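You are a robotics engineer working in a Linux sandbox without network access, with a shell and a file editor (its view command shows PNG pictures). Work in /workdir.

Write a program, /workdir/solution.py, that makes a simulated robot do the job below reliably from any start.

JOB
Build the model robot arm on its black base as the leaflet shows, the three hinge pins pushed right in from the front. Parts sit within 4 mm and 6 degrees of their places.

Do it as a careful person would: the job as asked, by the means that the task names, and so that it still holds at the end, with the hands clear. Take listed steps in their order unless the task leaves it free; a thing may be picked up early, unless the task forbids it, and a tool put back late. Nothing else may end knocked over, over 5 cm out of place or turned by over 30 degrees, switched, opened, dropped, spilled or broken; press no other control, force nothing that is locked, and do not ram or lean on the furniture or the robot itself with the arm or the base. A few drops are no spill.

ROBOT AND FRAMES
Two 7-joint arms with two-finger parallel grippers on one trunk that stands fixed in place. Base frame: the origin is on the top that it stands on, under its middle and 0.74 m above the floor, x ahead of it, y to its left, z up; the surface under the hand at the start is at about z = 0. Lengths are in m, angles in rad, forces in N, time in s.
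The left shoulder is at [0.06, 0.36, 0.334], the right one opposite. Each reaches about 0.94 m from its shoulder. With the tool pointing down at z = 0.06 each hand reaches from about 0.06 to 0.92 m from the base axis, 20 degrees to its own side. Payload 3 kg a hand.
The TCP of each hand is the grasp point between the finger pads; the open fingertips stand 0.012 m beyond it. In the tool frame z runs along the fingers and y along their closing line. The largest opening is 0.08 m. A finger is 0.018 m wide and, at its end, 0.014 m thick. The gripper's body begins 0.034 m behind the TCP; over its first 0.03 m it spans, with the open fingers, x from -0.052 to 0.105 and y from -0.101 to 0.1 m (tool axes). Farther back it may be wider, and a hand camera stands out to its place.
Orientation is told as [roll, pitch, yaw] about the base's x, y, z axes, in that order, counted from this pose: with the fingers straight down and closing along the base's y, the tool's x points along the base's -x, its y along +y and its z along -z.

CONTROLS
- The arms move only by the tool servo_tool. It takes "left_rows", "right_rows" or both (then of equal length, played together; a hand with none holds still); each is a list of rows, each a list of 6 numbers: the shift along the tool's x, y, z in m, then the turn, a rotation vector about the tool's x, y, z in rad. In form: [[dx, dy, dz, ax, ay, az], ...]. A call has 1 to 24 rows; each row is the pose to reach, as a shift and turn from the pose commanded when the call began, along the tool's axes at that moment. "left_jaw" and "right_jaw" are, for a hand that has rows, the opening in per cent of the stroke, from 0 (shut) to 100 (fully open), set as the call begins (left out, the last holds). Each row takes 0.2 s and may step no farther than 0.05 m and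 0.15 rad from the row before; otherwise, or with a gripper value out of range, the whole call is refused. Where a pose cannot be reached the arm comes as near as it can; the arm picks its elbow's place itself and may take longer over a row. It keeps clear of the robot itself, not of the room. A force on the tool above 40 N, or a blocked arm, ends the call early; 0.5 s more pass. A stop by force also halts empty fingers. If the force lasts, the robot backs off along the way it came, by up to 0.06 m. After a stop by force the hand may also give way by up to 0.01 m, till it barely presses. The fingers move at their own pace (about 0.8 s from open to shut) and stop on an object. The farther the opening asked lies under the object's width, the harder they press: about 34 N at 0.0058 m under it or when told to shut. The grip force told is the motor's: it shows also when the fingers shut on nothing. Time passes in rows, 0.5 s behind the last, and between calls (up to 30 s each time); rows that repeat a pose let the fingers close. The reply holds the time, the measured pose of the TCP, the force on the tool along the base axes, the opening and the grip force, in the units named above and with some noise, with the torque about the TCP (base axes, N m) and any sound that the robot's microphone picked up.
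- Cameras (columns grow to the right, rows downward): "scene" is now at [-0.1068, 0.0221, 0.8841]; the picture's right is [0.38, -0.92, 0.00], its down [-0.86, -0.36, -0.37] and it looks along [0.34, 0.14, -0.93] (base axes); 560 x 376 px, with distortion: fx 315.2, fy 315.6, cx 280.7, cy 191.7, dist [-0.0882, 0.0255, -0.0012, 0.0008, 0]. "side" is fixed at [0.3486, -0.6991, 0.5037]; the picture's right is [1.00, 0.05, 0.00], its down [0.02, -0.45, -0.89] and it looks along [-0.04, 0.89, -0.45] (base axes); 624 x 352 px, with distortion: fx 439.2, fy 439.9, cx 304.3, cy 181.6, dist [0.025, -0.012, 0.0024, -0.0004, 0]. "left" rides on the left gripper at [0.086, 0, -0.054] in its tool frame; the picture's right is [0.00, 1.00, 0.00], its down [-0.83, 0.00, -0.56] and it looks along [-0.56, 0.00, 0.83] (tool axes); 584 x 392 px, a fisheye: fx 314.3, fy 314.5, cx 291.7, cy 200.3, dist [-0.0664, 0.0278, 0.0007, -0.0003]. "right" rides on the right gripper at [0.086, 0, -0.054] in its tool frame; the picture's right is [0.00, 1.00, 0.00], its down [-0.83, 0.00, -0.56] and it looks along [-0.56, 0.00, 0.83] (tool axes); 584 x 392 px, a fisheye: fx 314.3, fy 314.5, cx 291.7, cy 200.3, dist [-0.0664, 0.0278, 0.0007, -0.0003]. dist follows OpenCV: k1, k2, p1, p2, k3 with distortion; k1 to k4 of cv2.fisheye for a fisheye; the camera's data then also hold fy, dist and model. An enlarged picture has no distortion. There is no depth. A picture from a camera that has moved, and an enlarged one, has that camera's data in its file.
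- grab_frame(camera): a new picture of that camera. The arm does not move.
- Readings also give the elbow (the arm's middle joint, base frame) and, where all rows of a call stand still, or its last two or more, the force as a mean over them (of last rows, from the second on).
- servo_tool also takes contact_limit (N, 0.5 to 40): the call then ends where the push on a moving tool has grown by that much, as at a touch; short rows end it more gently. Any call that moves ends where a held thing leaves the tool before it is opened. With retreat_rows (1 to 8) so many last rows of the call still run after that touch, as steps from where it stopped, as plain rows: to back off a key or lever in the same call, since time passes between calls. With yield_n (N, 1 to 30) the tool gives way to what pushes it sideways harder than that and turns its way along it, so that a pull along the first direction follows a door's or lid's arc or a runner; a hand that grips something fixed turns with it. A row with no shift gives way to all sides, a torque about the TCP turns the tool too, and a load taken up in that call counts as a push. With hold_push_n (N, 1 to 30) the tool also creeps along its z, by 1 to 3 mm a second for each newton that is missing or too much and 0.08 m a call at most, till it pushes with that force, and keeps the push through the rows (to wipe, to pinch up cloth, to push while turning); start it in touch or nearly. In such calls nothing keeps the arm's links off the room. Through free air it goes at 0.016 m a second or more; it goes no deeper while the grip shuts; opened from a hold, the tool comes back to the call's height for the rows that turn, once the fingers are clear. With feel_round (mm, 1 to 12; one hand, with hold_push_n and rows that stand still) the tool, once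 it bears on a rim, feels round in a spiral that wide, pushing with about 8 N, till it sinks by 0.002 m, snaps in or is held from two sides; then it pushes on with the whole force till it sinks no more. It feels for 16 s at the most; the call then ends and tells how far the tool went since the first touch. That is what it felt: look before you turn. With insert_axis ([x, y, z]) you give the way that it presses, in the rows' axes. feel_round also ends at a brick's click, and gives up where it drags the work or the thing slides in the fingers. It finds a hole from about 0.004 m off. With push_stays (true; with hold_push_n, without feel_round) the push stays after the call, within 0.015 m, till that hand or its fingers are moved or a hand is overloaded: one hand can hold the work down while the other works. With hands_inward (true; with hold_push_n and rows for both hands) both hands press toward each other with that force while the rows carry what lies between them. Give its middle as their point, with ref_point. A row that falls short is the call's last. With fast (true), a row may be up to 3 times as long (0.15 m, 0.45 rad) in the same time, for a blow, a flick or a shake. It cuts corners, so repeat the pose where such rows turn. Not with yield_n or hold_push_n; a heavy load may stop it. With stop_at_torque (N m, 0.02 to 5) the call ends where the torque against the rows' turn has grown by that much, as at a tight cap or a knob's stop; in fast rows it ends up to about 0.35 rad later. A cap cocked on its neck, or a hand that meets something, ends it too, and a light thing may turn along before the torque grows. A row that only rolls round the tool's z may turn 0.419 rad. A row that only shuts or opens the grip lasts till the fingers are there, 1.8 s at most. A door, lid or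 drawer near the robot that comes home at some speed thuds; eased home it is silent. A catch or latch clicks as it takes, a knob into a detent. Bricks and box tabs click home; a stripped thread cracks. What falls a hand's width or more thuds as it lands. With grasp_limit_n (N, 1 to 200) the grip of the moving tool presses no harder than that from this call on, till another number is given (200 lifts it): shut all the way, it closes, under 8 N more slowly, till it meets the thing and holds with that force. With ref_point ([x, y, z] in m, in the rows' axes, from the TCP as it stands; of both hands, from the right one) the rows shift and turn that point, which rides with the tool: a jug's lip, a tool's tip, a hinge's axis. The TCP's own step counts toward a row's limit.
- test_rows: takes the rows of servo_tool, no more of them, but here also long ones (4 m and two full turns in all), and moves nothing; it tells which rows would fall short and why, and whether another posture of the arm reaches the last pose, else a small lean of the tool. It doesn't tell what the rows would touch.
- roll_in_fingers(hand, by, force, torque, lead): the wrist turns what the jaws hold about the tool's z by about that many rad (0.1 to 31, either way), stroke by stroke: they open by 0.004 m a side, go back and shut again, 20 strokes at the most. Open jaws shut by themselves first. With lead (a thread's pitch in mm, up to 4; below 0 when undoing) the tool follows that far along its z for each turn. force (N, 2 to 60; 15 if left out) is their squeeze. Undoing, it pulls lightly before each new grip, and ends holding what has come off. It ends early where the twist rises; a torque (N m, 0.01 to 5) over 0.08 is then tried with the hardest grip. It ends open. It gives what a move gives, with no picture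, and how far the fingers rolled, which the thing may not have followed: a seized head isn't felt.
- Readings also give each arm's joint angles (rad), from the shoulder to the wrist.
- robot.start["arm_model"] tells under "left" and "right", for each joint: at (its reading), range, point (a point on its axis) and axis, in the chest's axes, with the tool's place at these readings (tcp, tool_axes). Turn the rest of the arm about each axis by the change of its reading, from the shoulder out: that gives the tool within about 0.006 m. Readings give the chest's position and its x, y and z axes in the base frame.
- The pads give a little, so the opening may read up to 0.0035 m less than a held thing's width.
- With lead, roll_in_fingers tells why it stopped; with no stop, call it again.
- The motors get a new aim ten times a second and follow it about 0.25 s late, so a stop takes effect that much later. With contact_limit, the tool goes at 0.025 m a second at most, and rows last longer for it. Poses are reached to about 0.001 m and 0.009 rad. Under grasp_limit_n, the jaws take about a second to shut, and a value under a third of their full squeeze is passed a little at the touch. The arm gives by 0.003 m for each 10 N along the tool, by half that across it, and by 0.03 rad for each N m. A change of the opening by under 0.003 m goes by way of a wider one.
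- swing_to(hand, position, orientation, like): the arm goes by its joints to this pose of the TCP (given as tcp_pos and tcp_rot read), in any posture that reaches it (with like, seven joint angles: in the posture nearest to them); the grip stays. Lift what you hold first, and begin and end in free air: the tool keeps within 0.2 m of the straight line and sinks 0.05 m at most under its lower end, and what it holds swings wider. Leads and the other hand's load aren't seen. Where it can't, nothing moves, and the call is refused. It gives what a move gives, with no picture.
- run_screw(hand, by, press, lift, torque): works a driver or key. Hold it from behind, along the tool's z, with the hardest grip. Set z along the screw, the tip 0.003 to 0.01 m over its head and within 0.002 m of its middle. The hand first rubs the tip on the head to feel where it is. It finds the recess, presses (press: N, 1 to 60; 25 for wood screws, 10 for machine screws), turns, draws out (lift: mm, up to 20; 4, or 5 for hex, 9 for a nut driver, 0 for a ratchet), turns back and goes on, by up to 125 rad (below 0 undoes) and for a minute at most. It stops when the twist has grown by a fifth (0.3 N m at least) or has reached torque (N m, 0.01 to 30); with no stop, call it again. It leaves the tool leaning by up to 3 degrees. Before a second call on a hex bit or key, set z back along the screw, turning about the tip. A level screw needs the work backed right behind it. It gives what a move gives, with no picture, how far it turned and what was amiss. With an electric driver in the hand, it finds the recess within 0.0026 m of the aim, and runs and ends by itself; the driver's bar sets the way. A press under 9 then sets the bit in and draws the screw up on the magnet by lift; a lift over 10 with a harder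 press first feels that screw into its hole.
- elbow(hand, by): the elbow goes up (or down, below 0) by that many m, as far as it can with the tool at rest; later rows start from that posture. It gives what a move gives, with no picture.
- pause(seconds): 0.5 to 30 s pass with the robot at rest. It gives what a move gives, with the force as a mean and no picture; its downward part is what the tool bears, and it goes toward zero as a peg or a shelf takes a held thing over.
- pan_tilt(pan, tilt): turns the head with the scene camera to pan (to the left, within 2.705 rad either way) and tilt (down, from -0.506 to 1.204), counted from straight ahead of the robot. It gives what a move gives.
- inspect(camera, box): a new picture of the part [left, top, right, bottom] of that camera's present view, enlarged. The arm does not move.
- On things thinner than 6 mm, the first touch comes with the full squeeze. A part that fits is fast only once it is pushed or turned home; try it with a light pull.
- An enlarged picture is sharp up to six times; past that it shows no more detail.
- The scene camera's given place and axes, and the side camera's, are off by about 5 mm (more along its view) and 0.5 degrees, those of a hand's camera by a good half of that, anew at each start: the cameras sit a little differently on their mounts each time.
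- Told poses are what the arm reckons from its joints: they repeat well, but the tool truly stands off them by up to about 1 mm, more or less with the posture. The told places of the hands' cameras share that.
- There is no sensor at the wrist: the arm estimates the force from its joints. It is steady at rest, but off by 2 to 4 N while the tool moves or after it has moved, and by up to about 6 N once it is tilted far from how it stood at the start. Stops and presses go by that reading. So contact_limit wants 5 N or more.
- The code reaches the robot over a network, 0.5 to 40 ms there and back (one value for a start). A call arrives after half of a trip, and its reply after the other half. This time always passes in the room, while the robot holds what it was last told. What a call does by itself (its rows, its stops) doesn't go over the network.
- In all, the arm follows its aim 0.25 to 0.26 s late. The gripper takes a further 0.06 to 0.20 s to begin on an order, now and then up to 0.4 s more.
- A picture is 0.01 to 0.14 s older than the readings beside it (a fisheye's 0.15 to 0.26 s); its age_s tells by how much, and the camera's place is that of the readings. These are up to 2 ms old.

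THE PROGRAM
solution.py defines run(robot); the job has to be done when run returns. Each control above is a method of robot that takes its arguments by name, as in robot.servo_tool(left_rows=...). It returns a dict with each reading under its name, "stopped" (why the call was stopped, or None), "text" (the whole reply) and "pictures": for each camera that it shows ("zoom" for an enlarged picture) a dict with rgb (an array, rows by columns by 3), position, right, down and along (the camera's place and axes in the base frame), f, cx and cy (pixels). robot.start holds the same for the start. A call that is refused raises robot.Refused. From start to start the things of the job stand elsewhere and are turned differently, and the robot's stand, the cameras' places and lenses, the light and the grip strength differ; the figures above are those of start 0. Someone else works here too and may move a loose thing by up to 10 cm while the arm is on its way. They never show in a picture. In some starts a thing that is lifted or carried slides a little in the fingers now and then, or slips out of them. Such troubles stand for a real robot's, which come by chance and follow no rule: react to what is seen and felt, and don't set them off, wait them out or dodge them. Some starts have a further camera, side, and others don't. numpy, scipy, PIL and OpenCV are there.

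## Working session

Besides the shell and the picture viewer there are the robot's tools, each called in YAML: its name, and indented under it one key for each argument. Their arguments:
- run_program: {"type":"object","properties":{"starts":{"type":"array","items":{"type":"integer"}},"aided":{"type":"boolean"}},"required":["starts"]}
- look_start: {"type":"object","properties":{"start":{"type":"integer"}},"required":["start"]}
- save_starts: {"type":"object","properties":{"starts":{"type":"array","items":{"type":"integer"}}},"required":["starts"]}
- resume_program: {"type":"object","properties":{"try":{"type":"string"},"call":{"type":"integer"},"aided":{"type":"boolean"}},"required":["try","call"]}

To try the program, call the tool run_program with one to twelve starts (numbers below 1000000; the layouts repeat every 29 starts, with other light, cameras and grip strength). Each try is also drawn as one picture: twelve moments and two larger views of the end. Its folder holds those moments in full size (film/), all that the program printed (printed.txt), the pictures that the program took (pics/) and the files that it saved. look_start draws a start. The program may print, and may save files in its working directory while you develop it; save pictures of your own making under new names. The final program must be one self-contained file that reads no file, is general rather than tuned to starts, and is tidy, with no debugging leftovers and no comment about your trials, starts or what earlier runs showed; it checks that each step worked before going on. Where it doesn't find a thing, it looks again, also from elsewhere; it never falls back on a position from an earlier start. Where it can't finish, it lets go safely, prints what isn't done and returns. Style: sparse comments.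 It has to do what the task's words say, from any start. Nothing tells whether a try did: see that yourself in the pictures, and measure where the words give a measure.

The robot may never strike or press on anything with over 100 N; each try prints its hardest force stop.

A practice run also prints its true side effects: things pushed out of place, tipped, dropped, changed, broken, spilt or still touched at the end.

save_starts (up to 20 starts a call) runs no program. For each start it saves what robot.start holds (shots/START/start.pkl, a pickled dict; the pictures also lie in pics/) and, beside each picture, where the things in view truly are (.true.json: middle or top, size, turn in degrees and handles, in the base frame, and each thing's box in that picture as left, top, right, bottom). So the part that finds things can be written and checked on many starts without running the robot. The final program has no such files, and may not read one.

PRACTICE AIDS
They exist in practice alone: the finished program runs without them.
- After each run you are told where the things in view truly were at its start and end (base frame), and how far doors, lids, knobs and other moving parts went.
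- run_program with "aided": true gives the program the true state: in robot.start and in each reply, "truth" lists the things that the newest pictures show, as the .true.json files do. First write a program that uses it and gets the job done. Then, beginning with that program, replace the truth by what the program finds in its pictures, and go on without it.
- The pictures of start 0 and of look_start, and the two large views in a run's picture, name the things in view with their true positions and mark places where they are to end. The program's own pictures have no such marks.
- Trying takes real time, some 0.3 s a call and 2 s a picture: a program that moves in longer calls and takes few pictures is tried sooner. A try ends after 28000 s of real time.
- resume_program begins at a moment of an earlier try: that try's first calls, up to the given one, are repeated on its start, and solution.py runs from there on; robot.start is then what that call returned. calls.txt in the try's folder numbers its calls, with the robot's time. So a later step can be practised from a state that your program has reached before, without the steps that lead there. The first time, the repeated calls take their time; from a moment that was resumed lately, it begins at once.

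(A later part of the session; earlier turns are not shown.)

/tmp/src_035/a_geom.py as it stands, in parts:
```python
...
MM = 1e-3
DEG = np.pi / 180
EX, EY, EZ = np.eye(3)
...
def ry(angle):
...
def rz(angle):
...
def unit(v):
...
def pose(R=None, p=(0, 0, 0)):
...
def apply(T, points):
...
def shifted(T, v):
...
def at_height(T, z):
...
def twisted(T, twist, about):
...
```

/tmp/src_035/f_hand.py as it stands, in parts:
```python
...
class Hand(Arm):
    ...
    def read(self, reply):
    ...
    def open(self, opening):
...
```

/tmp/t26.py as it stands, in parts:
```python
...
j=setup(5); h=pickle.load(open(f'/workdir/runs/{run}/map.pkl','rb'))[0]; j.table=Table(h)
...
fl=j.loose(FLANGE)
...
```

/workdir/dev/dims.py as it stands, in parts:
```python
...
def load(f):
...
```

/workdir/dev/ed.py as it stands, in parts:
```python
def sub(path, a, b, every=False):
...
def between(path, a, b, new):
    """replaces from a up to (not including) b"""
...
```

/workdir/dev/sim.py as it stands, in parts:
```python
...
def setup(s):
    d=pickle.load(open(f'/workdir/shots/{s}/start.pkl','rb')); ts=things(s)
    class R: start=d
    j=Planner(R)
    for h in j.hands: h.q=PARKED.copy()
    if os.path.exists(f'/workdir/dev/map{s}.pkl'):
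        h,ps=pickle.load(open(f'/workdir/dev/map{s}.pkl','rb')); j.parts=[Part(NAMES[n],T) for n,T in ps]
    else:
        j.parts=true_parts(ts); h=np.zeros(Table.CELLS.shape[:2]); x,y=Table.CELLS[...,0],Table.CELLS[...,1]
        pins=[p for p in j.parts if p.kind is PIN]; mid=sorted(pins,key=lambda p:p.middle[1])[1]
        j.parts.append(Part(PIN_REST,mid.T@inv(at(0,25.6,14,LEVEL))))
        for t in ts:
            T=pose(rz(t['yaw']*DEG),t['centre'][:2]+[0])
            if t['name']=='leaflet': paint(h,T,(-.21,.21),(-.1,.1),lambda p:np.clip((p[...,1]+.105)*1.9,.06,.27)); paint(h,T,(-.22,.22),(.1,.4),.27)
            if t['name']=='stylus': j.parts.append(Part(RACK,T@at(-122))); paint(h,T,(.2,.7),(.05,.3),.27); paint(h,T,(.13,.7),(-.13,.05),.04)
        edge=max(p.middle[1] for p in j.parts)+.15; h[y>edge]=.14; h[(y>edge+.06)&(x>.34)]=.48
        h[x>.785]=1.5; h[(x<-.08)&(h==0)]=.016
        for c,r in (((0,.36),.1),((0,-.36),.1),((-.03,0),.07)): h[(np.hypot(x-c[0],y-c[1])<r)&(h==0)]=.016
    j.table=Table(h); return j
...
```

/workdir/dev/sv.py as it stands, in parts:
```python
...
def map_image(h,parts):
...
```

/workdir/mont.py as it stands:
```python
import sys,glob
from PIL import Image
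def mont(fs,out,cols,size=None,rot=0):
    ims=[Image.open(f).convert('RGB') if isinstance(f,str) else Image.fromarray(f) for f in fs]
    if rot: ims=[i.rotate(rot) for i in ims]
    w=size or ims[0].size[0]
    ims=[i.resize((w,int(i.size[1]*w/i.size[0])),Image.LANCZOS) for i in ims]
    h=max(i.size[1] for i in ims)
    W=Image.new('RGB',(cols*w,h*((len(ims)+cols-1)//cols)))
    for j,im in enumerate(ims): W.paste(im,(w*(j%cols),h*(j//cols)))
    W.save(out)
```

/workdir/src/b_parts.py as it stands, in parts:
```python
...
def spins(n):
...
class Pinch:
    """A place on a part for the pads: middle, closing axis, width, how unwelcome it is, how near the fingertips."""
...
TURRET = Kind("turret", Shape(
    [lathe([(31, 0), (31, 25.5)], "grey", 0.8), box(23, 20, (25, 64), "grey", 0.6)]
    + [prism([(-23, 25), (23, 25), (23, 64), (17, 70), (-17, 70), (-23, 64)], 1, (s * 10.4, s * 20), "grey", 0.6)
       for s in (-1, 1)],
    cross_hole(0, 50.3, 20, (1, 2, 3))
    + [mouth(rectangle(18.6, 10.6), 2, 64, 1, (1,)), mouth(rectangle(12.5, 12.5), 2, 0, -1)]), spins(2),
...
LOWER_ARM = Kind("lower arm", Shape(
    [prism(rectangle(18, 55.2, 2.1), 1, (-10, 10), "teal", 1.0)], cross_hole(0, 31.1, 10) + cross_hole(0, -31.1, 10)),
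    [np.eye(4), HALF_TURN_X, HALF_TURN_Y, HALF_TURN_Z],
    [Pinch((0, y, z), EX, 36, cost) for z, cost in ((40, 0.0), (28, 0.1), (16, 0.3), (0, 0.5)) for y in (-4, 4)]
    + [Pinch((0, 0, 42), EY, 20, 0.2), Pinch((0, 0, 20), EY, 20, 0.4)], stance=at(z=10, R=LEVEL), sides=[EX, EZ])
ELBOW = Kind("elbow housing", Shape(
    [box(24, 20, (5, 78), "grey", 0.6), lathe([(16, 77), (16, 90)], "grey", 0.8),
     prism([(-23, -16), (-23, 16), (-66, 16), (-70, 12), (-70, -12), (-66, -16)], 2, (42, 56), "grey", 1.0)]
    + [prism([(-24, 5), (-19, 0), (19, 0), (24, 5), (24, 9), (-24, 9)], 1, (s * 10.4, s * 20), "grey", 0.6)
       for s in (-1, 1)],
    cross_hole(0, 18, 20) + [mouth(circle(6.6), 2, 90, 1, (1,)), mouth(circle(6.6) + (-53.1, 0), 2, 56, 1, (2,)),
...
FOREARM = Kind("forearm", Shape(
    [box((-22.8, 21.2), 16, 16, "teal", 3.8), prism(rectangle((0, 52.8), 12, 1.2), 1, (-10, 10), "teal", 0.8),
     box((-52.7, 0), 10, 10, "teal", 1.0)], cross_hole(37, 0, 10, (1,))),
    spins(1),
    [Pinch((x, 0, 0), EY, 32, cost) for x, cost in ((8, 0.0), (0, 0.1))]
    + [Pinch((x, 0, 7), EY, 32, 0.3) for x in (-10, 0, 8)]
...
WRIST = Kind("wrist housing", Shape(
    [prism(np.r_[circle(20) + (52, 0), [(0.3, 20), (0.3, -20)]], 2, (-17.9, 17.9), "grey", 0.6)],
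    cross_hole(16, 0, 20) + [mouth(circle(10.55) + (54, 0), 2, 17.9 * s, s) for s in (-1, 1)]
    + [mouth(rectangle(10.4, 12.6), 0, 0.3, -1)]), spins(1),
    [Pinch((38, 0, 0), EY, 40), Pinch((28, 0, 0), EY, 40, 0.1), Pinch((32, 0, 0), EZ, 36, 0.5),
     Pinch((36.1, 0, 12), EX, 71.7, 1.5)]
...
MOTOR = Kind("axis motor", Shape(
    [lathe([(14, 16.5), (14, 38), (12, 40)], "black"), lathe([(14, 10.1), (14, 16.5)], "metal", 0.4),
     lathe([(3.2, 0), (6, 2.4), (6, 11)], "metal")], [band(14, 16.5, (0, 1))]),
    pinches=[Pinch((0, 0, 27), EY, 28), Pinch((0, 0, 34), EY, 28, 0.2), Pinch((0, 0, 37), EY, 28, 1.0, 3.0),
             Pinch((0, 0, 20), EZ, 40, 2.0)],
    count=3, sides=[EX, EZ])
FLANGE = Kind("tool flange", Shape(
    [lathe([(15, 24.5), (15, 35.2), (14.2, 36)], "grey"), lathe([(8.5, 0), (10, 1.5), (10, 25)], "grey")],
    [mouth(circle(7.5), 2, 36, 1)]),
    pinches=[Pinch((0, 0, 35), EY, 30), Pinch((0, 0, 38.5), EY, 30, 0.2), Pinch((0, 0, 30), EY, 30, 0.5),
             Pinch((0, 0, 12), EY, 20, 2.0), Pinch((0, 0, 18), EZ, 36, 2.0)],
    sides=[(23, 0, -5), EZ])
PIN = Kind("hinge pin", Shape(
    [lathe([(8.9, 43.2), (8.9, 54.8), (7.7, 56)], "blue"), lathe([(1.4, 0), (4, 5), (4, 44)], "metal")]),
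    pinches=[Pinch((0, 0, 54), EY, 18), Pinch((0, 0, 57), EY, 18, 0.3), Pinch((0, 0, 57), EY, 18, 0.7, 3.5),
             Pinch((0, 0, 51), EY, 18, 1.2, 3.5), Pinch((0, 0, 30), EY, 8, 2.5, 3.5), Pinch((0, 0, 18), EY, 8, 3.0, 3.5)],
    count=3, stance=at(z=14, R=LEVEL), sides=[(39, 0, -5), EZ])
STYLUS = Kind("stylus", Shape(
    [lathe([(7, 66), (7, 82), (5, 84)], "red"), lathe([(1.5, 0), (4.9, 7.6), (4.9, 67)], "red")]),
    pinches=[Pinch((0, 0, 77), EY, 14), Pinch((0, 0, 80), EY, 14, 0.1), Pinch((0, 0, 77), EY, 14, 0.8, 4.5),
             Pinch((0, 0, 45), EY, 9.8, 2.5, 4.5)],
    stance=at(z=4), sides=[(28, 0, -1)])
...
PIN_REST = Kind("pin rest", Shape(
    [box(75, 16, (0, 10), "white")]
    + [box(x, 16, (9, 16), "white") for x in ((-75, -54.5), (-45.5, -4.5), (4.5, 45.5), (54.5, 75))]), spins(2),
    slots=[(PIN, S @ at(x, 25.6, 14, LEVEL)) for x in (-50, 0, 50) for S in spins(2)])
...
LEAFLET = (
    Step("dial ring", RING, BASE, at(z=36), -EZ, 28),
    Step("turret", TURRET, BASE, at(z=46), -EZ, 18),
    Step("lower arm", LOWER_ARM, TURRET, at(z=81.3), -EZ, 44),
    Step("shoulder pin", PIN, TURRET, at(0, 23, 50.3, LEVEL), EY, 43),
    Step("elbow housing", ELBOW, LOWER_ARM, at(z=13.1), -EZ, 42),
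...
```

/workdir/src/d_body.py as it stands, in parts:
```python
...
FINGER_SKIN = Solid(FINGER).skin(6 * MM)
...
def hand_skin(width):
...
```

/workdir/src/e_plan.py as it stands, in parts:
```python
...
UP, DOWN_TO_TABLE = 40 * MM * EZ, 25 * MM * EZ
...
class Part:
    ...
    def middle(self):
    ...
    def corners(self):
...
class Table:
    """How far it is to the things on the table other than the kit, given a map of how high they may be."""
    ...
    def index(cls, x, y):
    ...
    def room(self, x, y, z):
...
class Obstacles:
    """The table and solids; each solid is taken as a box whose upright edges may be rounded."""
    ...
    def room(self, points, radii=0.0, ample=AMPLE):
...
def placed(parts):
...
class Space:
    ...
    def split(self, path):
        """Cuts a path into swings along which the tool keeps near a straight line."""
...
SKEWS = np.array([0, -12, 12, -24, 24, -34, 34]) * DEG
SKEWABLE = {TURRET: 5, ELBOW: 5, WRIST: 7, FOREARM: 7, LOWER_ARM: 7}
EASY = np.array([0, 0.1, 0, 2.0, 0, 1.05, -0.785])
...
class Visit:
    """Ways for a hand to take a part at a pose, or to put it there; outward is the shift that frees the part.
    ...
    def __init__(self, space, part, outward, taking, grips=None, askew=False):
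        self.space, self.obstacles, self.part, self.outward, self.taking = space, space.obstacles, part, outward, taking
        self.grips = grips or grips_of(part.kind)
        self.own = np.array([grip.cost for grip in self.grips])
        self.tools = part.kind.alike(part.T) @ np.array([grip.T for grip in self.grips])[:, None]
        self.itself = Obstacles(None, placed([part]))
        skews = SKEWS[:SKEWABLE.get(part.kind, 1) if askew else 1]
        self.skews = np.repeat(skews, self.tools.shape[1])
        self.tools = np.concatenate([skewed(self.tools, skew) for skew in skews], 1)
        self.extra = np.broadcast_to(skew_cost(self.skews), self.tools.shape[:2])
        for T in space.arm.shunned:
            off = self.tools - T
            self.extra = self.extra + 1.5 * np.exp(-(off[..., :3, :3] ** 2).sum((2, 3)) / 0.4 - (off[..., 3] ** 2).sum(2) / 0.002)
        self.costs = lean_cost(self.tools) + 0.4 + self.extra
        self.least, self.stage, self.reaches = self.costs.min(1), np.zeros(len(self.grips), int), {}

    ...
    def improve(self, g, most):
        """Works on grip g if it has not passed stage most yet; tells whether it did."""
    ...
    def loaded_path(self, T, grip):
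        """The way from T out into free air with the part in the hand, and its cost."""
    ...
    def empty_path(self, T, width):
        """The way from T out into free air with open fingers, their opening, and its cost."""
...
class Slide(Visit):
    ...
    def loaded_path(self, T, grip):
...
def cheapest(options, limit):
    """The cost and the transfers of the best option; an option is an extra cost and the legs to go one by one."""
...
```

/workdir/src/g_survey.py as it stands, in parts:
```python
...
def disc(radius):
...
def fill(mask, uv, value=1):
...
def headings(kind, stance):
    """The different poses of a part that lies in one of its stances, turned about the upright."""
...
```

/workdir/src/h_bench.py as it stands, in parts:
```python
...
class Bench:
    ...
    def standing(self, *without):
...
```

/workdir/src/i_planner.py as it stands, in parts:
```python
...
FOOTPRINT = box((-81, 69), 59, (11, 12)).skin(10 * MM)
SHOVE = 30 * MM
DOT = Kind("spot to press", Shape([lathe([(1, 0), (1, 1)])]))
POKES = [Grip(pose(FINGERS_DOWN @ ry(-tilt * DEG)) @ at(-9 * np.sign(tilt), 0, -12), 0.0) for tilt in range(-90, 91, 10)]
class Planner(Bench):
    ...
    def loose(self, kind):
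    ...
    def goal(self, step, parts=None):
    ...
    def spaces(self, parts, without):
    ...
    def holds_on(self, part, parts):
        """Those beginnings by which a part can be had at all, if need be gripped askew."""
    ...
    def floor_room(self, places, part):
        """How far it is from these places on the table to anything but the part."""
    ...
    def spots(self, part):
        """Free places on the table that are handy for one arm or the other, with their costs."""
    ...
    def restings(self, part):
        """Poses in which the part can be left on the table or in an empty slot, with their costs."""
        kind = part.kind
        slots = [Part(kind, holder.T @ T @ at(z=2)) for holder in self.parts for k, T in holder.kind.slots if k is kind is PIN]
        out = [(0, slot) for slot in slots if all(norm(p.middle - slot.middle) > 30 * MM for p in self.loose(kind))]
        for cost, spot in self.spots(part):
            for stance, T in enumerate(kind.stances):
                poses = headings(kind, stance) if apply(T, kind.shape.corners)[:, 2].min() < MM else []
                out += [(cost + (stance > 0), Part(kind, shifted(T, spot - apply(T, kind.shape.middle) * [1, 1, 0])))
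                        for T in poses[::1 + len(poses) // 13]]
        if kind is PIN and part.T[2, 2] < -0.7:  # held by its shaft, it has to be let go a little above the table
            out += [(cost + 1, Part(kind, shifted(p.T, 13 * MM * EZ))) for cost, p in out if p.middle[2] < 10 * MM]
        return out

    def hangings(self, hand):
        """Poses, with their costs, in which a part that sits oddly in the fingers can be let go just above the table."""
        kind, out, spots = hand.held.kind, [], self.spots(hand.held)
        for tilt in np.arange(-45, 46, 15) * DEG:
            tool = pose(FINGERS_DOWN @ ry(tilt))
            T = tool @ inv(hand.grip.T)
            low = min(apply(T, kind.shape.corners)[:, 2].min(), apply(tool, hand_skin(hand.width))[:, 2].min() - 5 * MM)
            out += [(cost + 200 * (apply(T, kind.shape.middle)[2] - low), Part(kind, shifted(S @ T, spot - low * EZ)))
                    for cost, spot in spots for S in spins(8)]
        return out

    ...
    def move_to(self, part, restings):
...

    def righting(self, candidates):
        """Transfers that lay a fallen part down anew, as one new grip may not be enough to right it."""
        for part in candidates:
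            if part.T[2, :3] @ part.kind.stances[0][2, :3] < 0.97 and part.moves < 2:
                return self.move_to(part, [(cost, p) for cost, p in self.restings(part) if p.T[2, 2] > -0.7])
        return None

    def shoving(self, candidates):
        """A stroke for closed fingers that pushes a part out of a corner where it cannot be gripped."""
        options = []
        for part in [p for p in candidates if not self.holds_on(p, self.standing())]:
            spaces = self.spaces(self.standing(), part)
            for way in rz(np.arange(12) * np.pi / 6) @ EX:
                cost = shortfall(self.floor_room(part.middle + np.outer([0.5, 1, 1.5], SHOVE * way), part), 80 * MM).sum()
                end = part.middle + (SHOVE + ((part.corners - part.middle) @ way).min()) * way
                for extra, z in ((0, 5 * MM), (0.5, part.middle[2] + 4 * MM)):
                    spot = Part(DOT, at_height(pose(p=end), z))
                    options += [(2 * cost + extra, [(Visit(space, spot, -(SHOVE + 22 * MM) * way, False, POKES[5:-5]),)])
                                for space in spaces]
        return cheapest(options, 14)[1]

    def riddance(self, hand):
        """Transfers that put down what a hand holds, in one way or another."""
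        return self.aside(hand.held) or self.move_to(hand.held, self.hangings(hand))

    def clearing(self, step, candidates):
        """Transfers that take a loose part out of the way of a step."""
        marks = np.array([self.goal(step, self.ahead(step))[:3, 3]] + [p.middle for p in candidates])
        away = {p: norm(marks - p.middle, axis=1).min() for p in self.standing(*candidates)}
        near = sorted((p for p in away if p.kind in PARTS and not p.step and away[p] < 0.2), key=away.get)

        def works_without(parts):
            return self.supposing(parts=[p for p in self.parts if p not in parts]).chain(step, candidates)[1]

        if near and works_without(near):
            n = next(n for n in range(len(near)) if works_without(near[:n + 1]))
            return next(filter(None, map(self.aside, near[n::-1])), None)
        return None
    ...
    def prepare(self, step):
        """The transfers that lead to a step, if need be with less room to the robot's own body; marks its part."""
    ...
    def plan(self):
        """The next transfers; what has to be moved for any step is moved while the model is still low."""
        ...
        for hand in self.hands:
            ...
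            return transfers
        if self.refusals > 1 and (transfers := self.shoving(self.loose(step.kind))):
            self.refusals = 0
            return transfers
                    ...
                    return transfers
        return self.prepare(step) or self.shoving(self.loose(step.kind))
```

```bash
cd /workdir; export OMP_NUM_THREADS=1 OPENBLAS_NUM_THREADS=1; sed -i '/^print(len(grips_of(FLANGE)))/,$d' /tmp/t26.py; cat >> /tmp/t26.py <<'EOF'
f=fl[0]
for n in (5,6,7):
    d=pickle.load(open(f'/workdir/runs/{run}/survey{n}.pkl','rb'))
    f.T=[T for k,T in d['parts'] if k=='tool flange'][0]
    space=j.spaces(j.standing(),f)[1]
    v=Visit(space,f,UP,True,askew=True)
    for g in range(len(v.grips)): np.isfinite(v.least[g]) and v.improve(g,0)
    for g,k in np.argwhere(np.isfinite(v.costs)):
        T=v.tools[g,k]; gr=v.grips[g]
        def rooms(T,w):
            P=apply(T,hand_skin(w)); r=v.obstacles.room(P,ample=.05); nf=2*len(FINGER_SKIN)
            return (r[:nf].min()*1e3).round(1),(P[r[:nf].argmin()]*1e3).round(),(r[nf:].min()*1e3).round(1),(P[nf+r[nf:].argmin()]*1e3).round()
        print(n,gr.width,round(gr.cost,2),T[:3,2].round(2),T[:3,1].round(2),round(v.loaded_path(T,gr)[0],2),round(v.empty_path(T,gr.width)[0],2),*rooms(T,gr.width+.007),'up',*rooms(shifted(T,.075*EZ),gr.width+.007)[2:])
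EOF
timeout 200 python /tmp/t26.py | tail -14
```

```text
10 [0.411 0.091 0.011] [ 0.81 -0.51  0.27]
11 [0.377 0.115 0.011] [ 0.76 -0.61  0.23]
5 0.02 2.08 [ 0.27  0.02 -0.96] [-0.08  1.    0.  ] 1.23 inf 0.0 [380.  37.  14.] 7.9 [354. 166.  90.] up 9.3 [354. 166. 165.]
5 0.02 2.08 [ 0.27  0.02 -0.96] [ 0.08 -1.   -0.  ] 1.27 inf 0.2 [380.  37.  14.] 7.6 [355. 166.  94.] up 10.5 [350. 166. 163.]
5 0.02 2.08 [ 0.18  0.01 -0.98] [-0.08  1.    0.  ] 1.06 inf 0.1 [381.  37.  14.] 9.2 [349. 166.  88.] up 10.3 [361. 167. 165.]
5 0.02 2.08 [ 0.18  0.01 -0.98] [ 0.08 -1.   -0.  ] 1.17 inf 0.0 [380.  37.  14.] 8.2 [357. 166.  90.] up 9.1 [357. 166. 165.]
5 0.02 2.08 [ 0.1   0.01 -1.  ] [-0.08  1.    0.  ] 1.29 inf 0.1 [381.  37.  13.] 8.0 [356. 166.  90.] up 9.1 [356. 166. 165.]
5 0.02 2.07 [ 0.01  0.   -1.  ] [-0.08  1.    0.  ] 1.13 inf 0.1 [381.  37.  13.] 9.5 [356. 165. 103.] up 10.8 [397. 167. 191.]
6 0.03 0.53 [ 0.43 -0.19 -0.88] [-0.4  -0.92 -0.  ] inf inf 2.0 [403.  57.   2.] 5.5 [378. 179.  91.] up -14.5 [438. 179. 195.]
7 0.03 0.1 [ 0.25 -0.19 -0.95] [-0.62 -0.79  0.  ] inf inf 4.4 [398. 125.   4.] 0.2 [376. 187. 104.] up -17.7 [444. 179. 198.]
7 0.03 0.29 [ 0.25 -0.19 -0.95] [-0.62 -0.79  0.  ] inf inf 5.2 [400. 123.   5.] 3.5 [378. 185. 105.] up -16.8 [446. 177. 199.]
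7 0.03 0.56 [ 0.11 -0.09 -0.99] [ 0.62  0.79 -0.  ] inf inf 2.4 [396. 138.  19.] 8.0 [456. 172.  65.] up -14.3 [446. 177. 194.]
7 0.03 0.56 [ 0.11 -0.09 -0.99] [-0.62 -0.79  0.  ] inf inf 2.4 [396. 138.  19.] 8.0 [457. 172.  73.] up -14.3 [446. 177. 194.]
7 0.02 2.07 [ 0.04 -0.03 -1.  ] [-0.62 -0.79  0.  ] inf inf 1.0 [378. 141.   1.] 2.7 [378. 186. 112.] up -10.1 [448. 175. 190.]
```

```bash
cd /workdir; diff -rq src /tmp/src_035 | head; cat dev/ed.py
```

```text
Files src/b_parts.py and /tmp/src_035/b_parts.py differ
Files src/d_body.py and /tmp/src_035/d_body.py differ
Files src/e_plan.py and /tmp/src_035/e_plan.py differ
Files src/g_survey.py and /tmp/src_035/g_survey.py differ
Files src/h_bench.py and /tmp/src_035/h_bench.py differ
Files src/i_planner.py and /tmp/src_035/i_planner.py differ
Files src/j_handler.py and /tmp/src_035/j_handler.py differ
def sub(path, a, b, every=False):
    path='/workdir/'+path; s=open(path).read(); assert s.count(a)==1 or every and s.count(a), (path,a,s.count(a)); open(path,'w').write(s.replace(a,b))
def between(path, a, b, new):
    """replaces from a up to (not including) b"""
    path='/workdir/'+path; s=open(path).read(); i=s.index(a); j=s.index(b,i+1) if b else len(s); open(path,'w').write(s[:i]+new+s[j:])
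```

```bash
cd /workdir; cat dev/base.py | head -30; ls runs/*/map.pkl | awk -F/ '{print $2}' | tr '\n' ' '; ls dev/map*.pkl
```

```text
import sys,glob,pickle,json,time; sys.path.insert(0,'/workdir')
for _f in sorted(glob.glob('/workdir/src/*.py')): exec(compile(open(_f).read(),_f,'exec'))
LAST=[]
from truth import things
from mont import mont
np.set_printoptions(precision=3,suppress=True,linewidth=200)
NAMES={k.name:k for k in KIT}; NAMES['model base']=BASE
def from_truth(t):
    k=NAMES[t['name']]; R=rz(t['yaw']*DEG)@rx(t['tilt']*DEG)
    return Part(k,pose(R,t['centre'])@pose(None,-k.shape.middle))
def true_parts(ts): return [from_truth(t) for t in ts if t['name'] in NAMES]
def paint(h,T,x,y,z):
    p=apply(inv(T),Table.CELLS); m=(p[...,0]>x[0])&(p[...,0]<x[1])&(p[...,1]>y[0])&(p[...,1]<y[1]); h[m]=np.maximum(h,z(p) if callable(z) else z)[m]
def true_table(ts):
    h=np.zeros(Table.CELLS.shape[:2])
    for t in ts:
        T=pose(rz(t['yaw']*DEG),t['centre'][:2]+[0])
        if t['name']=='leaflet': paint(h,T,(-.21,.21),(-.1,.1),lambda p:np.minimum((p[...,1]+.1)*1.7+.01,.27))
        if t['name']=='stylus': paint(h,T,(-.255,.015),(-.02,.02),.02)
    h[Table.CELLS[...,0]>0.82]=1
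    return Table(h)
024_start13 024_start14 026_start1 026_start2 027_start0 027_start1 027_start2 027_start4 027_start8 029_start0 029_start10 029_start13 029_start14 029_start22 029_start3 030_start12 030_start14 030_start17 030_start22 030_start24 030_start26 030_start6 030_start9 031_start12 031_start17 032_start12 032_start17 033_start12 033_start17 033_start6 034_start1 034_start16 034_start17 034_start2 034_start35 034_start4 034_start5 034_start68 035_start11 035_start15 035_start18 035_start19 035_start20 035_start21 035_start7 035_start8 037_start30 037_start34 037_start40 037_start44 037_start49 037_start52 037_start54 037_start56 037_start57 037_start97 m10_2 m11_1 m1_0 m23_2 m27_2 m3_1 m7_2 dev/map0.pkl
dev/map1.pkl
dev/map10.pkl
dev/map11.pkl
dev/map12.pkl
dev/map13.pkl
dev/map14.pkl
dev/map15.pkl
dev/map16.pkl
dev/map17.pkl
dev/map18.pkl
dev/map19.pkl
dev/map2.pkl
dev/map20.pkl
dev/map21.pkl
dev/map22.pkl
dev/map24.pkl
dev/map26.pkl
dev/map3.pkl
dev/map4.pkl
dev/map5.pkl
dev/map6.pkl
dev/map7.pkl
dev/map8.pkl
dev/map9.pkl
```

```bash
cd /workdir; export OMP_NUM_THREADS=1 OPENBLAS_NUM_THREADS=1; cat > dev/drops.py <<'EOF'
"""offline: random drops, planner only.  drops.py first last"""
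exec(open('/workdir/dev/sim.py').read().split("if __name__")[0])
LAY=[0,1,2,3,4,5,7,8,9,11,12,13,14,15,18,19,20,21,22,24,26]
def clear(j,part,T):
    P=apply(T,part.kind.shape.points[::10]); P[:,2]=np.maximum(P[:,2],4*MM)
    return Obstacles(j.table,placed(j.standing(part))).room(P).min()>1*MM
def case(n):
    rng=np.random.default_rng(n); s=LAY[rng.integers(len(LAY))]; k=rng.integers(14); j=setup(s); step=LEAFLET[k]
    for st in LEAFLET[:k]:
        p=j.loose(st.kind)[0]; p.T=j.goal(st); p.step=st
    part=j.loose(step.kind)[0]; part.due=step; j.put_off=set(LEAFLET[k+1:]); kind=part.kind; j.slides=9
    a,b=part.middle,j.goal(step)[:3,3]
    stances=range(kind in (PIN,STYLUS),len(kind.stances)); stance=rng.choice(stances)
    while True:
        xy=(a+(b-a)*rng.uniform(0,1)+rng.normal(0,.05,3))*[1,1,0]
        T=pose(rz(rng.uniform(0,7)))@kind.stances[stance]; T=shifted(T,xy-apply(T,kind.shape.middle)*[1,1,0])
        if clear(j,part,T): break
    part.T=T; return j,part,step,f'{n:3d} L{s:<2d} {step.title:14s} st{stance} ({xy[0]:.2f},{xy[1]:.2f})',rng
def play(n):
    j,part,step,line,rng=case(n); t0=time.time(); ok=False
    for i in range(8):
        tr=j.plan()
        if not tr: line+=' NONE'; break
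        t=tr[0]
        if t.part.kind is DOT:
            way=unit((t.put.T-t.put.before[1])[:3,3]); go=(t.goal.middle@way-(part.corners@way).min()); line+=f' shove{go*1e3:.0f}'
            for _ in range(int(go/.003)):
                m=part.middle; T=twisted(part.T,np.r_[(way+rng.normal(0,.5,3))*[.003,.003,0],0,0,rng.normal(0,.08)],m)
                if clear(j,part,T): part.T=T
            part.moves=0; continue
        c=t.grip.cost+t.take.cost+t.put.cost-.8
        if t.goal.step: line+=f' fit{c:.1f}'; ok=True; break
        line+=f' [{t.part.kind.name[:4]} {c:.1f}]'; t.part.moves+=1; t.part.T=t.goal.T
        if not any(k is t.part.kind for k,_ in PIN_REST.slots) or t.goal.middle[2]>.017: t.part.T=shifted(t.goal.T,-t.goal.corners[:,2].min()*EZ)
    print('ok  ' if ok else 'FAIL',line,f'{time.time()-t0:.0f}s',flush=True)
if 'drops.py' in sys.argv[0]:
    for n in (range(int(sys.argv[1]),int(sys.argv[2])) if sys.argv[1]!='-' else map(int,sys.argv[2:])): play(n)
EOF
python - <<'EOF'
exec(open('/workdir/dev/ed.py').read())
sub('src/i_planner.py','''        if kind is PIN and part.T[2, 2] < -0.7:  # held by its shaft, it has to be let go a little above the table
            out += [(cost + 1, Part(kind, shifted(p.T, 13 * MM * EZ))) for cost, p in out if p.middle[2] < 10 * MM]''',
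'''        if part.T[2, 2] < -0.7:  # to lay an upturned part on its side, the hand needs some room above the table
            out += [(cost + 1, Part(kind, shifted(p.T, 13 * MM * EZ))) for cost, p in out if abs(p.T[2, 2]) < 0.5]''')
EOF
(timeout 280 python dev/drops.py 0 60 > /tmp/dr_a.txt 2>&1 &); timeout 280 python dev/drops.py 60 120 > /tmp/dr_b.txt 2>&1; sleep 2; cat /tmp/dr_a.txt /tmp/dr_b.txt | cut -c1-130
```

```text
ok     0 L21 top motor      st1 (0.55,-0.26) fit0.6 1s
ok     1 L11 shelf motor    st2 (0.14,-0.21) [wris -0.6] [axis 4.4] fit1.2 22s
ok     2 L21 shoulder pin   st1 (0.20,0.19) [hing 1.2] fit1.1 2s
ok     3 L21 turret         st0 (0.19,0.42) [elbo 0.1] fit0.9 3s
ok     4 L19 stylus         st1 (0.29,-0.04) [styl 4.2] fit2.4 4s
FAIL   5 L18 wrist pin      st1 (0.37,0.13) shove30 shove30 shove30 shove30 shove30 shove30 NONE 74s
ok     6 L11 shelf motor    st1 (0.23,-0.10) [wris -0.6] fit0.8 2s
ok     7 L24 top motor      st2 (0.25,-0.06) [axis 3.6] fit0.5 7s
ok     8 L19 elbow housing  st0 (0.44,0.18) fit-0.5 0s
FAIL   9 L9  tool flange    st2 (0.40,0.01) NONE 6s
ok    10 L20 stylus         st1 (0.37,-0.22) [styl 2.7] fit2.2 4s
ok    11 L2  turret         st2 (0.28,0.20) shove30 fit1.9 3s
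ok    12 L14 shoulder pin   st2 (0.31,0.09) [hing 5.3] [hing -0.0] fit2.3 7s
FAIL  13 L22 tool flange    st2 (0.12,-0.13) NONE 18s
ok    14 L3  wrist pin      st2 (0.13,-0.09) [hing 4.3] fit1.7 4s
ok    15 L24 forearm        st1 (0.47,-0.06) [fore -0.2] fit1.7 3s
ok    16 L13 shelf motor    st2 (0.21,-0.12) [axis 4.8] fit1.0 6s
ok    17 L19 wrist pin      st1 (0.28,-0.16) fit1.7 0s
ok    18 L22 elbow pin      st1 (0.22,-0.12) [hing 0.2] fit0.9 2s
ok    19 L14 elbow pin      st1 (0.30,0.13) shove30 [hing 4.7] fit0.8 18s
ok    20 L22 shoulder pin   st1 (0.19,-0.13) [hing 0.4] fit1.2 2s
ok    21 L7  wrist housing  st1 (0.19,0.09) [wris 0.9] fit2.2 2s
ok    22 L20 elbow pin      st2 (0.28,-0.05) [hing 4.5] fit2.0 4s
ok    23 L0  forearm        st0 (0.19,-0.06) fit-0.0 0s
ok    24 L9  elbow housing  st3 (0.23,0.18) fit3.8 1s
ok    25 L12 lower arm      st2 (0.24,0.19) fit-0.7 0s
ok    26 L22 base motor     st1 (0.23,-0.03) [fore -0.0] [axis 1.8] fit2.4 6s
ok    27 L0  forearm        st0 (0.09,-0.09) fit-0.2 0s
ok    28 L15 wrist pin      st1 (0.24,0.14) shove30 [hing 2.5] fit3.1 20s
ok    29 L24 dial ring      st0 (0.29,0.12) fit0.9 1s
ok    30 L2  shoulder pin   st2 (0.24,0.01) [hing 4.5] [hing 0.4] [hing 0.2] fit1.6 9s
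ok    31 L13 tool flange    st1 (0.16,-0.11) [tool 2.9] fit1.4 4s
ok    32 L22 lower arm      st2 (0.38,0.02) fit-0.6 0s
ok    33 L22 base motor     st1 (0.50,-0.14) [axis -0.5] [axis 1.3] fit2.3 5s
ok    34 L1  dial ring      st0 (0.45,0.06) fit-0.2 0s
ok    35 L2  elbow housing  st3 (0.41,0.29) [elbo 4.0] fit-0.7 1s
ok    36 L9  lower arm      st1 (0.27,0.23) fit1.2 0s
ok    37 L3  forearm        st1 (0.17,-0.01) [fore -0.1] [fore -0.3] [fore -0.3] fit4.0 20s
ok    38 L5  base motor     st0 (0.44,0.04) fit2.0 0s
ok    39 L26 shelf motor    st0 (0.39,0.12) fit0.4 0s
ok    60 L3  elbow housing  st1 (0.11,0.19) [elbo 0.1] [elbo 2.4] fit-0.3 10s
FAIL  61 L9  elbow pin      st2 (0.40,0.04) NONE 45s
ok    62 L11 top motor      st1 (0.39,0.01) shove30 shove30 fit0.7 19s
ok    63 L11 shelf motor    st2 (0.28,-0.07) [fore -0.4] [axis 4.7] fit1.2 39s
FAIL  64 L12 stylus         st1 (0.43,0.06) shove30 shove30 shove30 shove30 shove30 shove30 shove30 shove30 55s
ok    65 L3  dial ring      st0 (0.16,0.03) fit0.4 1s
FAIL  66 L24 tool flange    st0 (0.23,-0.43) NONE 16s
ok    67 L20 elbow pin      st2 (0.26,-0.00) [hing 4.3] fit2.0 4s
ok    68 L12 base motor     st1 (0.39,0.02) [axis 3.2] fit2.4 3s
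FAIL  69 L1  top motor      st2 (0.29,-0.08) NONE 51s
ok    70 L15 elbow pin      st1 (0.27,0.09) [hing 3.5] [hing 0.6] fit1.1 7s
ok    71 L24 shoulder pin   st1 (0.30,-0.08) [hing 1.3] fit1.3 2s
ok    72 L26 wrist pin      st2 (0.23,-0.16) [hing 4.9] fit1.7 4s
ok    73 L21 base motor     st2 (0.19,-0.05) [axis 3.5] fit3.6 6s
ok    74 L4  tool flange    st1 (0.26,-0.06) fit1.2 0s
ok    75 L15 lower arm      st0 (0.42,0.36) fit2.3 0s
```

```bash
cd /workdir; export OMP_NUM_THREADS=1 OPENBLAS_NUM_THREADS=1; rm -rf /tmp/src_037; cp -r src /tmp/src_037; python - <<'EOF'
exec(open('/workdir/dev/ed.py').read())
P='src/i_planner.py'
between(P,'''        for cost, spot in self.spots(part):
            for stance, T in enumerate(kind.stances):''','''    def hangings''','''        for cost, spot in self.spots(part):
            for stance, T in enumerate(kind.stances):
                poses = headings(kind, stance) if apply(T, kind.shape.corners)[:, 2].min() < MM else []
                out += [(cost + (stance > 0), Part(kind, shifted(T, spot - apply(T, kind.shape.middle) * [1, 1, 0])))
                        for T in poses[::1 + len(poses) // 13]]
            if kind.round and part.T[2, 2] < -0.7:  # an upturned part is let go aslant, to topple onto its side
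                lift = 8 * MM - apply(ASLANT, kind.shape.corners)[:, 2].min()
                out += [(cost + 2, Part(kind, shifted(S @ ASLANT, spot + lift * EZ))) for S in spins(12)]
        return out

''')
sub(P,'SHOVE = 30 * MM\n','ASLANT = pose(ry(110 * DEG))\n')
between(P,'    def righting(','    def riddance','''    def righting(self, candidates):
        """Transfers that lay a fallen part down anew, as one new grip may not be enough to right it."""
        for part in candidates:
            if part.T[2, :3] @ part.kind.stances[0][2, :3] < 0.97 and part.moves < 3:
                return self.move_to(part, [(cost + 5 * (p.T[2, 2] < -0.7), p) for cost, p in self.restings(part)])
        return None

    def remoteness(self, part):
        """For each cell of the table, how far it is round the obstacles to where a hand has room to take the part."""
        cells, obstacles = Table.CELLS, Obstacles(self.table, placed(self.standing(part)))
        low = self.floor_room(cells.reshape(-1, 3), part).reshape(cells.shape[:2])
        high = np.min([obstacles.room(cells + z * EZ, ample=0.12) for z in (0.12, 0.2)], 0)
        away = np.min([norm((cells - hand.shoulder)[..., :2], axis=2) for hand in self.hands], 0)
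        reached, far = (low > 45 * MM) & (high > 0.11) & (abs(away - 0.45) < 0.2) & (cells[..., 0] > 0.17), 0
        for _ in range(100):
            far = far + Table.CELL * ~reached
            reached = (cv2.dilate(reached.astype(np.uint8), disc(1)) > 0) & (low > 12 * MM)
        return far

    def shoving(self, candidates):
        """A stroke for closed fingers that pushes a part out of a corner, toward where it can be gripped."""
        options = []
        for part in candidates:
            spaces, far = self.spaces(self.standing(), part), self.remoteness(part)
            points = apply(part.T, part.kind.shape.points[::10])
            for way, length in itertools.product(rz(np.arange(16) * np.pi / 8) @ EX, (25 * MM, 50 * MM, 80 * MM)):
                room = [self.floor_room(points + shift * way, part).min() for shift in np.arange(0, length + MM, 12.5 * MM)]
                cost = far[Table.index(*(part.middle + length * way)[:2])] - far[Table.index(*part.middle[:2])]
                cost = cost / (25 * MM) + 0.2 / MM * max(min(room[0], 4 * MM) - min(room), 0)
                end = part.middle + (length + ((points - part.middle) @ way).min()) * way
                for extra, z in ((0, 5 * MM), (0.5, part.middle[2] + 4 * MM)) if min(room) > -8 * MM else ():
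                    spot = Part(DOT, at_height(pose(p=end), z))
                    options += [(cost + extra, [(Visit(space, spot, -(length + 20 * MM) * way, False, POKES[4:-4]),)])
                                for space in spaces]
        return cheapest(options, 14)[1]

''')
sub(P,'''        if self.refusals > 1 and (transfers := self.shoving(self.loose(step.kind))):
''','''        if self.refusals > 1 and (transfers := self.shoving(self.cornered(step))):
''')
sub(P,'''        return self.prepare(step) or self.shoving(self.loose(step.kind))''','''        return self.prepare(step) or self.shoving(self.cornered(step) or self.loose(step.kind))''')
sub(P,'''    def remoteness(''','''    def cornered(self, step):
        return [part for part in self.loose(step.kind) if not self.holds_on(part, self.standing())]

    def remoteness(''')
sub('src/e_plan.py','SKEWABLE = {TURRET: 5, ELBOW: 5, WRIST: 7, FOREARM: 7, LOWER_ARM: 7}','SKEWABLE = {TURRET: 5, ELBOW: 5, WRIST: 7, FOREARM: 7, LOWER_ARM: 7, MOTOR: 5, FLANGE: 5, PIN: 7, STYLUS: 7}')
sub('src/e_plan.py','''        skews = SKEWS[:SKEWABLE.get(part.kind, 1) if askew else 1]
''','''        askew = askew and not (part.kind.round and (abs(part.T[2, 2]) > 0.5 or part.corners[:, 2].min() > 3 * MM))
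        skews = SKEWS[:SKEWABLE.get(part.kind, 1) if askew else 1]
''')
sub('src/b_parts.py','''             Pinch((0, 0, 12), EY, 20, 2.0), Pinch((0, 0, 18), EZ, 36, 2.0)],''','''             Pinch((0, 0, 30), EY, 30, 1.5, 4.0), Pinch((0, 0, 12), EY, 20, 2.0), Pinch((0, 0, 12), EY, 20, 2.5, 4.0),
             Pinch((0, 0, 18), EZ, 36, 2.0), Pinch((0, 0, 18), EZ, 36, 2.5, 4.5)],''')
EOF
(timeout 400 python dev/drops.py - 5 9 13 61 1 11 > /tmp/dr_a.txt 2>&1 &); timeout 400 python dev/drops.py - 64 66 69 62 19 28 > /tmp/dr_b.txt 2>&1; sleep 20; cat /tmp/dr_a.txt /tmp/dr_b.txt | cut -c1-150
```

```text
ok     5 L18 wrist pin      st1 (0.37,0.13) shove80 fit1.9 24s
FAIL   9 L9  tool flange    st2 (0.40,0.01) shove80 shove25 NONE 38s
ok    13 L22 tool flange    st2 (0.12,-0.13) [tool 2.5] fit2.6 6s
ok    61 L9  elbow pin      st2 (0.40,0.04) [hing 3.2] [hing 2.4] [hing 1.3] fit2.1 11s
ok     1 L11 shelf motor    st2 (0.14,-0.21) [axis 2.2] fit1.0 3s
ok    11 L2  turret         st2 (0.28,0.20) shove80 fit0.5 2s
ok    64 L12 stylus         st1 (0.43,0.06) shove50 shove80 [styl 1.7] fit2.1 33s
FAIL  66 L24 tool flange    st0 (0.23,-0.43) NONE 26s
ok    69 L1  top motor      st2 (0.29,-0.08) [axis 1.9] fit0.9 5s
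ok    62 L11 top motor      st1 (0.39,0.01) shove80 fit0.9 19s
ok    19 L14 elbow pin      st1 (0.30,0.13) [hing 2.0] fit0.8 4s
ok    28 L15 wrist pin      st1 (0.24,0.14) [hing 2.1] fit3.0 7s
```

```bash
cd /workdir; export OMP_NUM_THREADS=1 OPENBLAS_NUM_THREADS=1; (timeout 560 python dev/drops.py 76 200 > /tmp/dr_b.txt 2>&1 &); cat > /tmp/t27.py <<'EOF'
exec(open('/workdir/dev/drops.py').read().split("if 'drops.py'")[0])
ims=[]
for n in map(int,sys.argv[1:]):
    j,part,step,line,rng=case(n); s=int(line.split()[1][1:])
    h=pickle.load(open(f'/workdir/dev/map{s}.pkl','rb'))[0]
    far=j.remoteness(part)
    im=map_image(h,j.standing(part)).copy(); f=far[::-1,::-1]
    im[(f==0)]=(0,110,0)
    m=np.zeros(h.shape,np.uint8)
    for so,T in placed([part]): fill(m,np.c_[Table.index(*apply(T,so.corners).T[:2])][:,::-1].astype(float),1)
    im[m[::-1,::-1]>0]=(0,0,255)
    ims.append(cv2.resize(np.ascontiguousarray(im[50:270,80:450]),None,fx=2,fy=2,interpolation=0))
    print(line,len(j.holds_on(part,j.standing())),len(j.spots(part)),far[Table.index(*part.middle[:2])])
cv2.imwrite('/tmp/map.png',np.vstack(ims))
EOF
timeout 200 python /tmp/t27.py 9 66
```

```text
  9 L9  tool flange    st2 (0.40,0.01) 0 4 0.18400000000000014
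 66 L24 tool flange    st0 (0.23,-0.43) 0 4 0.19600000000000015
```

View /tmp/map.png

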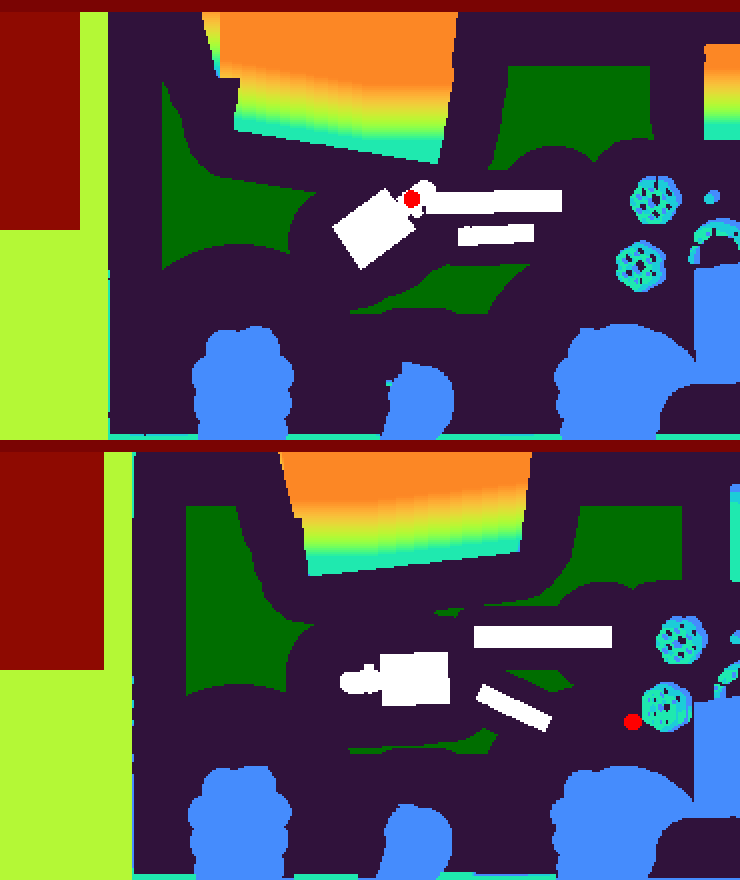

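```bash
cd /workdir; sed -n 484,500p runs/037_start52/log.txt | cut -c1-330; echo; sed -n 712,726p runs/037_start97/log.txt | cut -c1-330; echo; grep -n "short\|MISHAP" runs/037_start40/log.txt | sed -n '/^7[5-9][0-9]:\|^8[0-9][0-9]:/p' | cut -c1-200
```

```text
122/27.8 play left 1 {'left_jaw': 100.0} err [-0.08  0.22 -0.06 -3.46  1.68 -0.08] F [ 0.23 -0.1   0.3 ] M [0.15, -0.11, 0.01] w 0.080  
123/27.8     starts [(0.92, 97), (0.92, 97)] 0
123/27.8     starts [(0.91, 97), (0.92, 97)] 3
123/27.8   kept 71 after elbow pin
123/27.8   check elbow pin [(0.9, 124), (0.95, 801)] doubt 1.047 rel [-1.44 -0.23 -0.14 15.83  0.   36.77] wrong [-0.3  1.6 -0.4]
124/27.8   plan base motor 12.000 2.041 1
124/27.8 STEP base motor | axis motor right fit [-0.44  0.37 -0.82] [ 0.03  0.57 -0.82] skew 0.000 [0.27 0.03 0.03]
124/27.9 play right 1 {'right_jaw': 57.49999999999999} err [ 0.22 -0.23 -0.24  1.83 -3.32 -1.46] F [2.14 0.29 0.17] M [-0.07, -0.03, -0.03] w 0.046  
124/27.9 swing left t 668.200 dq [-0.01  0.    0.01 -0.    0.    0.   -0.01] err [ 0.11  0.13  0.34 -2.39  3.58 -4.  ] 
124/27.9 swing right t 671.900 dq [-0.03  0.    0.03 -0.01  0.    0.01 -0.01] err [ 0.21 -0.87 -0.06 -1.35  5.36  1.63] 
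124/28.0 swing right t 675.700 dq [-0.  0.  0. -0.  0.  0. -0.] err [ 0.17  0.01  0.35  2.32 -1.41  1.46] 
124/28.0 swing right t 677.000 dq [-0.73 -0.13  0.43 -0.43 -0.23  0.19  1.44] err [  -41.21  -113.98   225.28  -445.22   307.46 -1297.92] stopped (right hand): the force on the tool passed its limit at 40 N (the readings are from after the stop); the commanded pose is now the measured one
124/28.0 MISHAP the right arm was stopped: stopped (right hand): the force on the tool passed its limit at 40 N (the readings are from after the stop); the commanded pose is now the measured one
124/28.0 play left 1 {'left_jaw': 100.0} err [-0.1  -0.17  0.14 -0.75  2.44 -2.  ] F [ 0.15  0.73 -0.13] M [-0.07, -0.19, -0.01] w 0.080  
124/28.1 play right 1 {'right_jaw': 57.49999999999999} err [-0.  -0.1  0.1 -0.  -0.  -2. ] F [ 0.95 -1.38 -0.21] M [0.2, 0.09, -0.1] w 0.046  
124/28.1 swing left t 683.200 dq [ 0.  0. -0. -0. -0.  0. -0.] err [-0.26  0.7  -0.36  0.    1.59 -3.  ] 
124/28.2 swing right t 686.800 dq [ 0.04  0.   -0.03 -0.   -0.01 -0.    0.01] err [ 0.13  0.6   0.14  0.   -1.41  4.  ] 

160/36.1 swing left t 993.600 dq [ 0.02 -0.   -0.02 -0.    0.02 -0.   -0.01] err [ 0.15  0.08 -0.28  2.63  1.7  -0.99] 
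160/36.2   spot 0.934 259 [  0.86   0.29  -0.61   0.74  -3.62 -17.58] wrong [-1.  -0.3  0.9]
160/36.2   kept 88 pick
160/36.2 play left 5 {} err [-0.11  0.22 -0.22  0.99  5.07 -0.58] F [-0.2  1.9  1.3] M [-0.28, -0.16, 0.01] w 0.046  
160/36.3   spot 0.903 255 [ 0.32  0.11 -0.04  0.09 -0.34 -2.44] wrong [-1.3 -0.4  1. ]
160/36.3   kept 89 pick
160/36.3 play left 2 {} err [-0.31 -0.19  0.12  1.34  3.45  1.86] F [-0.3  0.6  0.3] M [-0.11, -0.1, -0.14] w 0.046  
160/36.3 play left 13 {'contact_limit': 10} err [-0.09 -0.14  0.07  1.34  3.45  1.86] F [1.2 2.6 1.6] M [-0.25, -0.01, -0.09] w 0.046  
160/36.3 play left 1 {'left_jaw': 0.0} err [-0.09 -0.14 -0.03  1.34  3.45  1.86] F [0.82 2.36 1.56] M [-0.24, -0.07, -0.1] w 0.027  
160/36.4 play left 8 {} err [-0.08  0.12 -0.33  2.3   3.66  2.04] F [ 0.4  1.2 -0.1] M [-0.17, -0.12, -0.16] w 0.027  
160/36.5 swing left t 1009.400 dq [-0.31 -0.12 -0.32  0.33  0.25 -1.99  2.35] err [  -34.71   229.83   -41.4   -873.3  -1243.86  2554.92] stopped (left hand): the arm was blocked (forearm on something outside); the commanded pose is now the measured one
160/36.5 MISHAP the left arm was stopped: stopped (left hand): the arm was blocked (forearm on something outside); the commanded pose is now the measured one
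160/36.7 play right 1 {'right_jaw': 100.0} err [ 0.08 -0.64 -0.26 -4.5   1.28 -3.  ] F [-0.79 -0.45 -1.93] M [-0.06, -0.14, -0.07] w 0.080  ['the left forearm leant on something, up to 10 N', 'hardest press of base, trunk or arm so far: 45 N']
161/36.8 swing left t 1016.300 dq [ 0.01  0.   -0.01 -0.    0.   -0.    0.  ] err [-0.23 -0.05 -0.59  0.75 -0.86 -0.35] 
161/36.8 swing left t 1018.700 dq [ 0.01  0.   -0.01  0.   -0.01 -0.    0.01] err [-0.23  0.06  0.03  2.28 -2.48 -3.76] 

755:154/38.9   short 30.646 given 2.653 push -1.429 wrong [-1.6  0.7  0.4]
783:157/40.6   short 29.680 given 1.746 push -2.124 wrong [-0.5  0.8  0.7]
808:160/41.9   short 29.720 given 1.190 push -0.380 wrong [-0.2  0.9  0.2]
813:160/42.1 MISHAP the wrist housing does not go in
852:167/44.3   short 23.541 given -1.313 push 0.444 wrong [-0.7  2.8  0.6]
857:168/44.6   short 5.908 given -1.224 push -0.767 wrong [-0.8  1.4  0.3]
861:168/44.9   short 0.046 given 1.555 push -2.199 wrong [ 0.4  0.6 -0.7]
```

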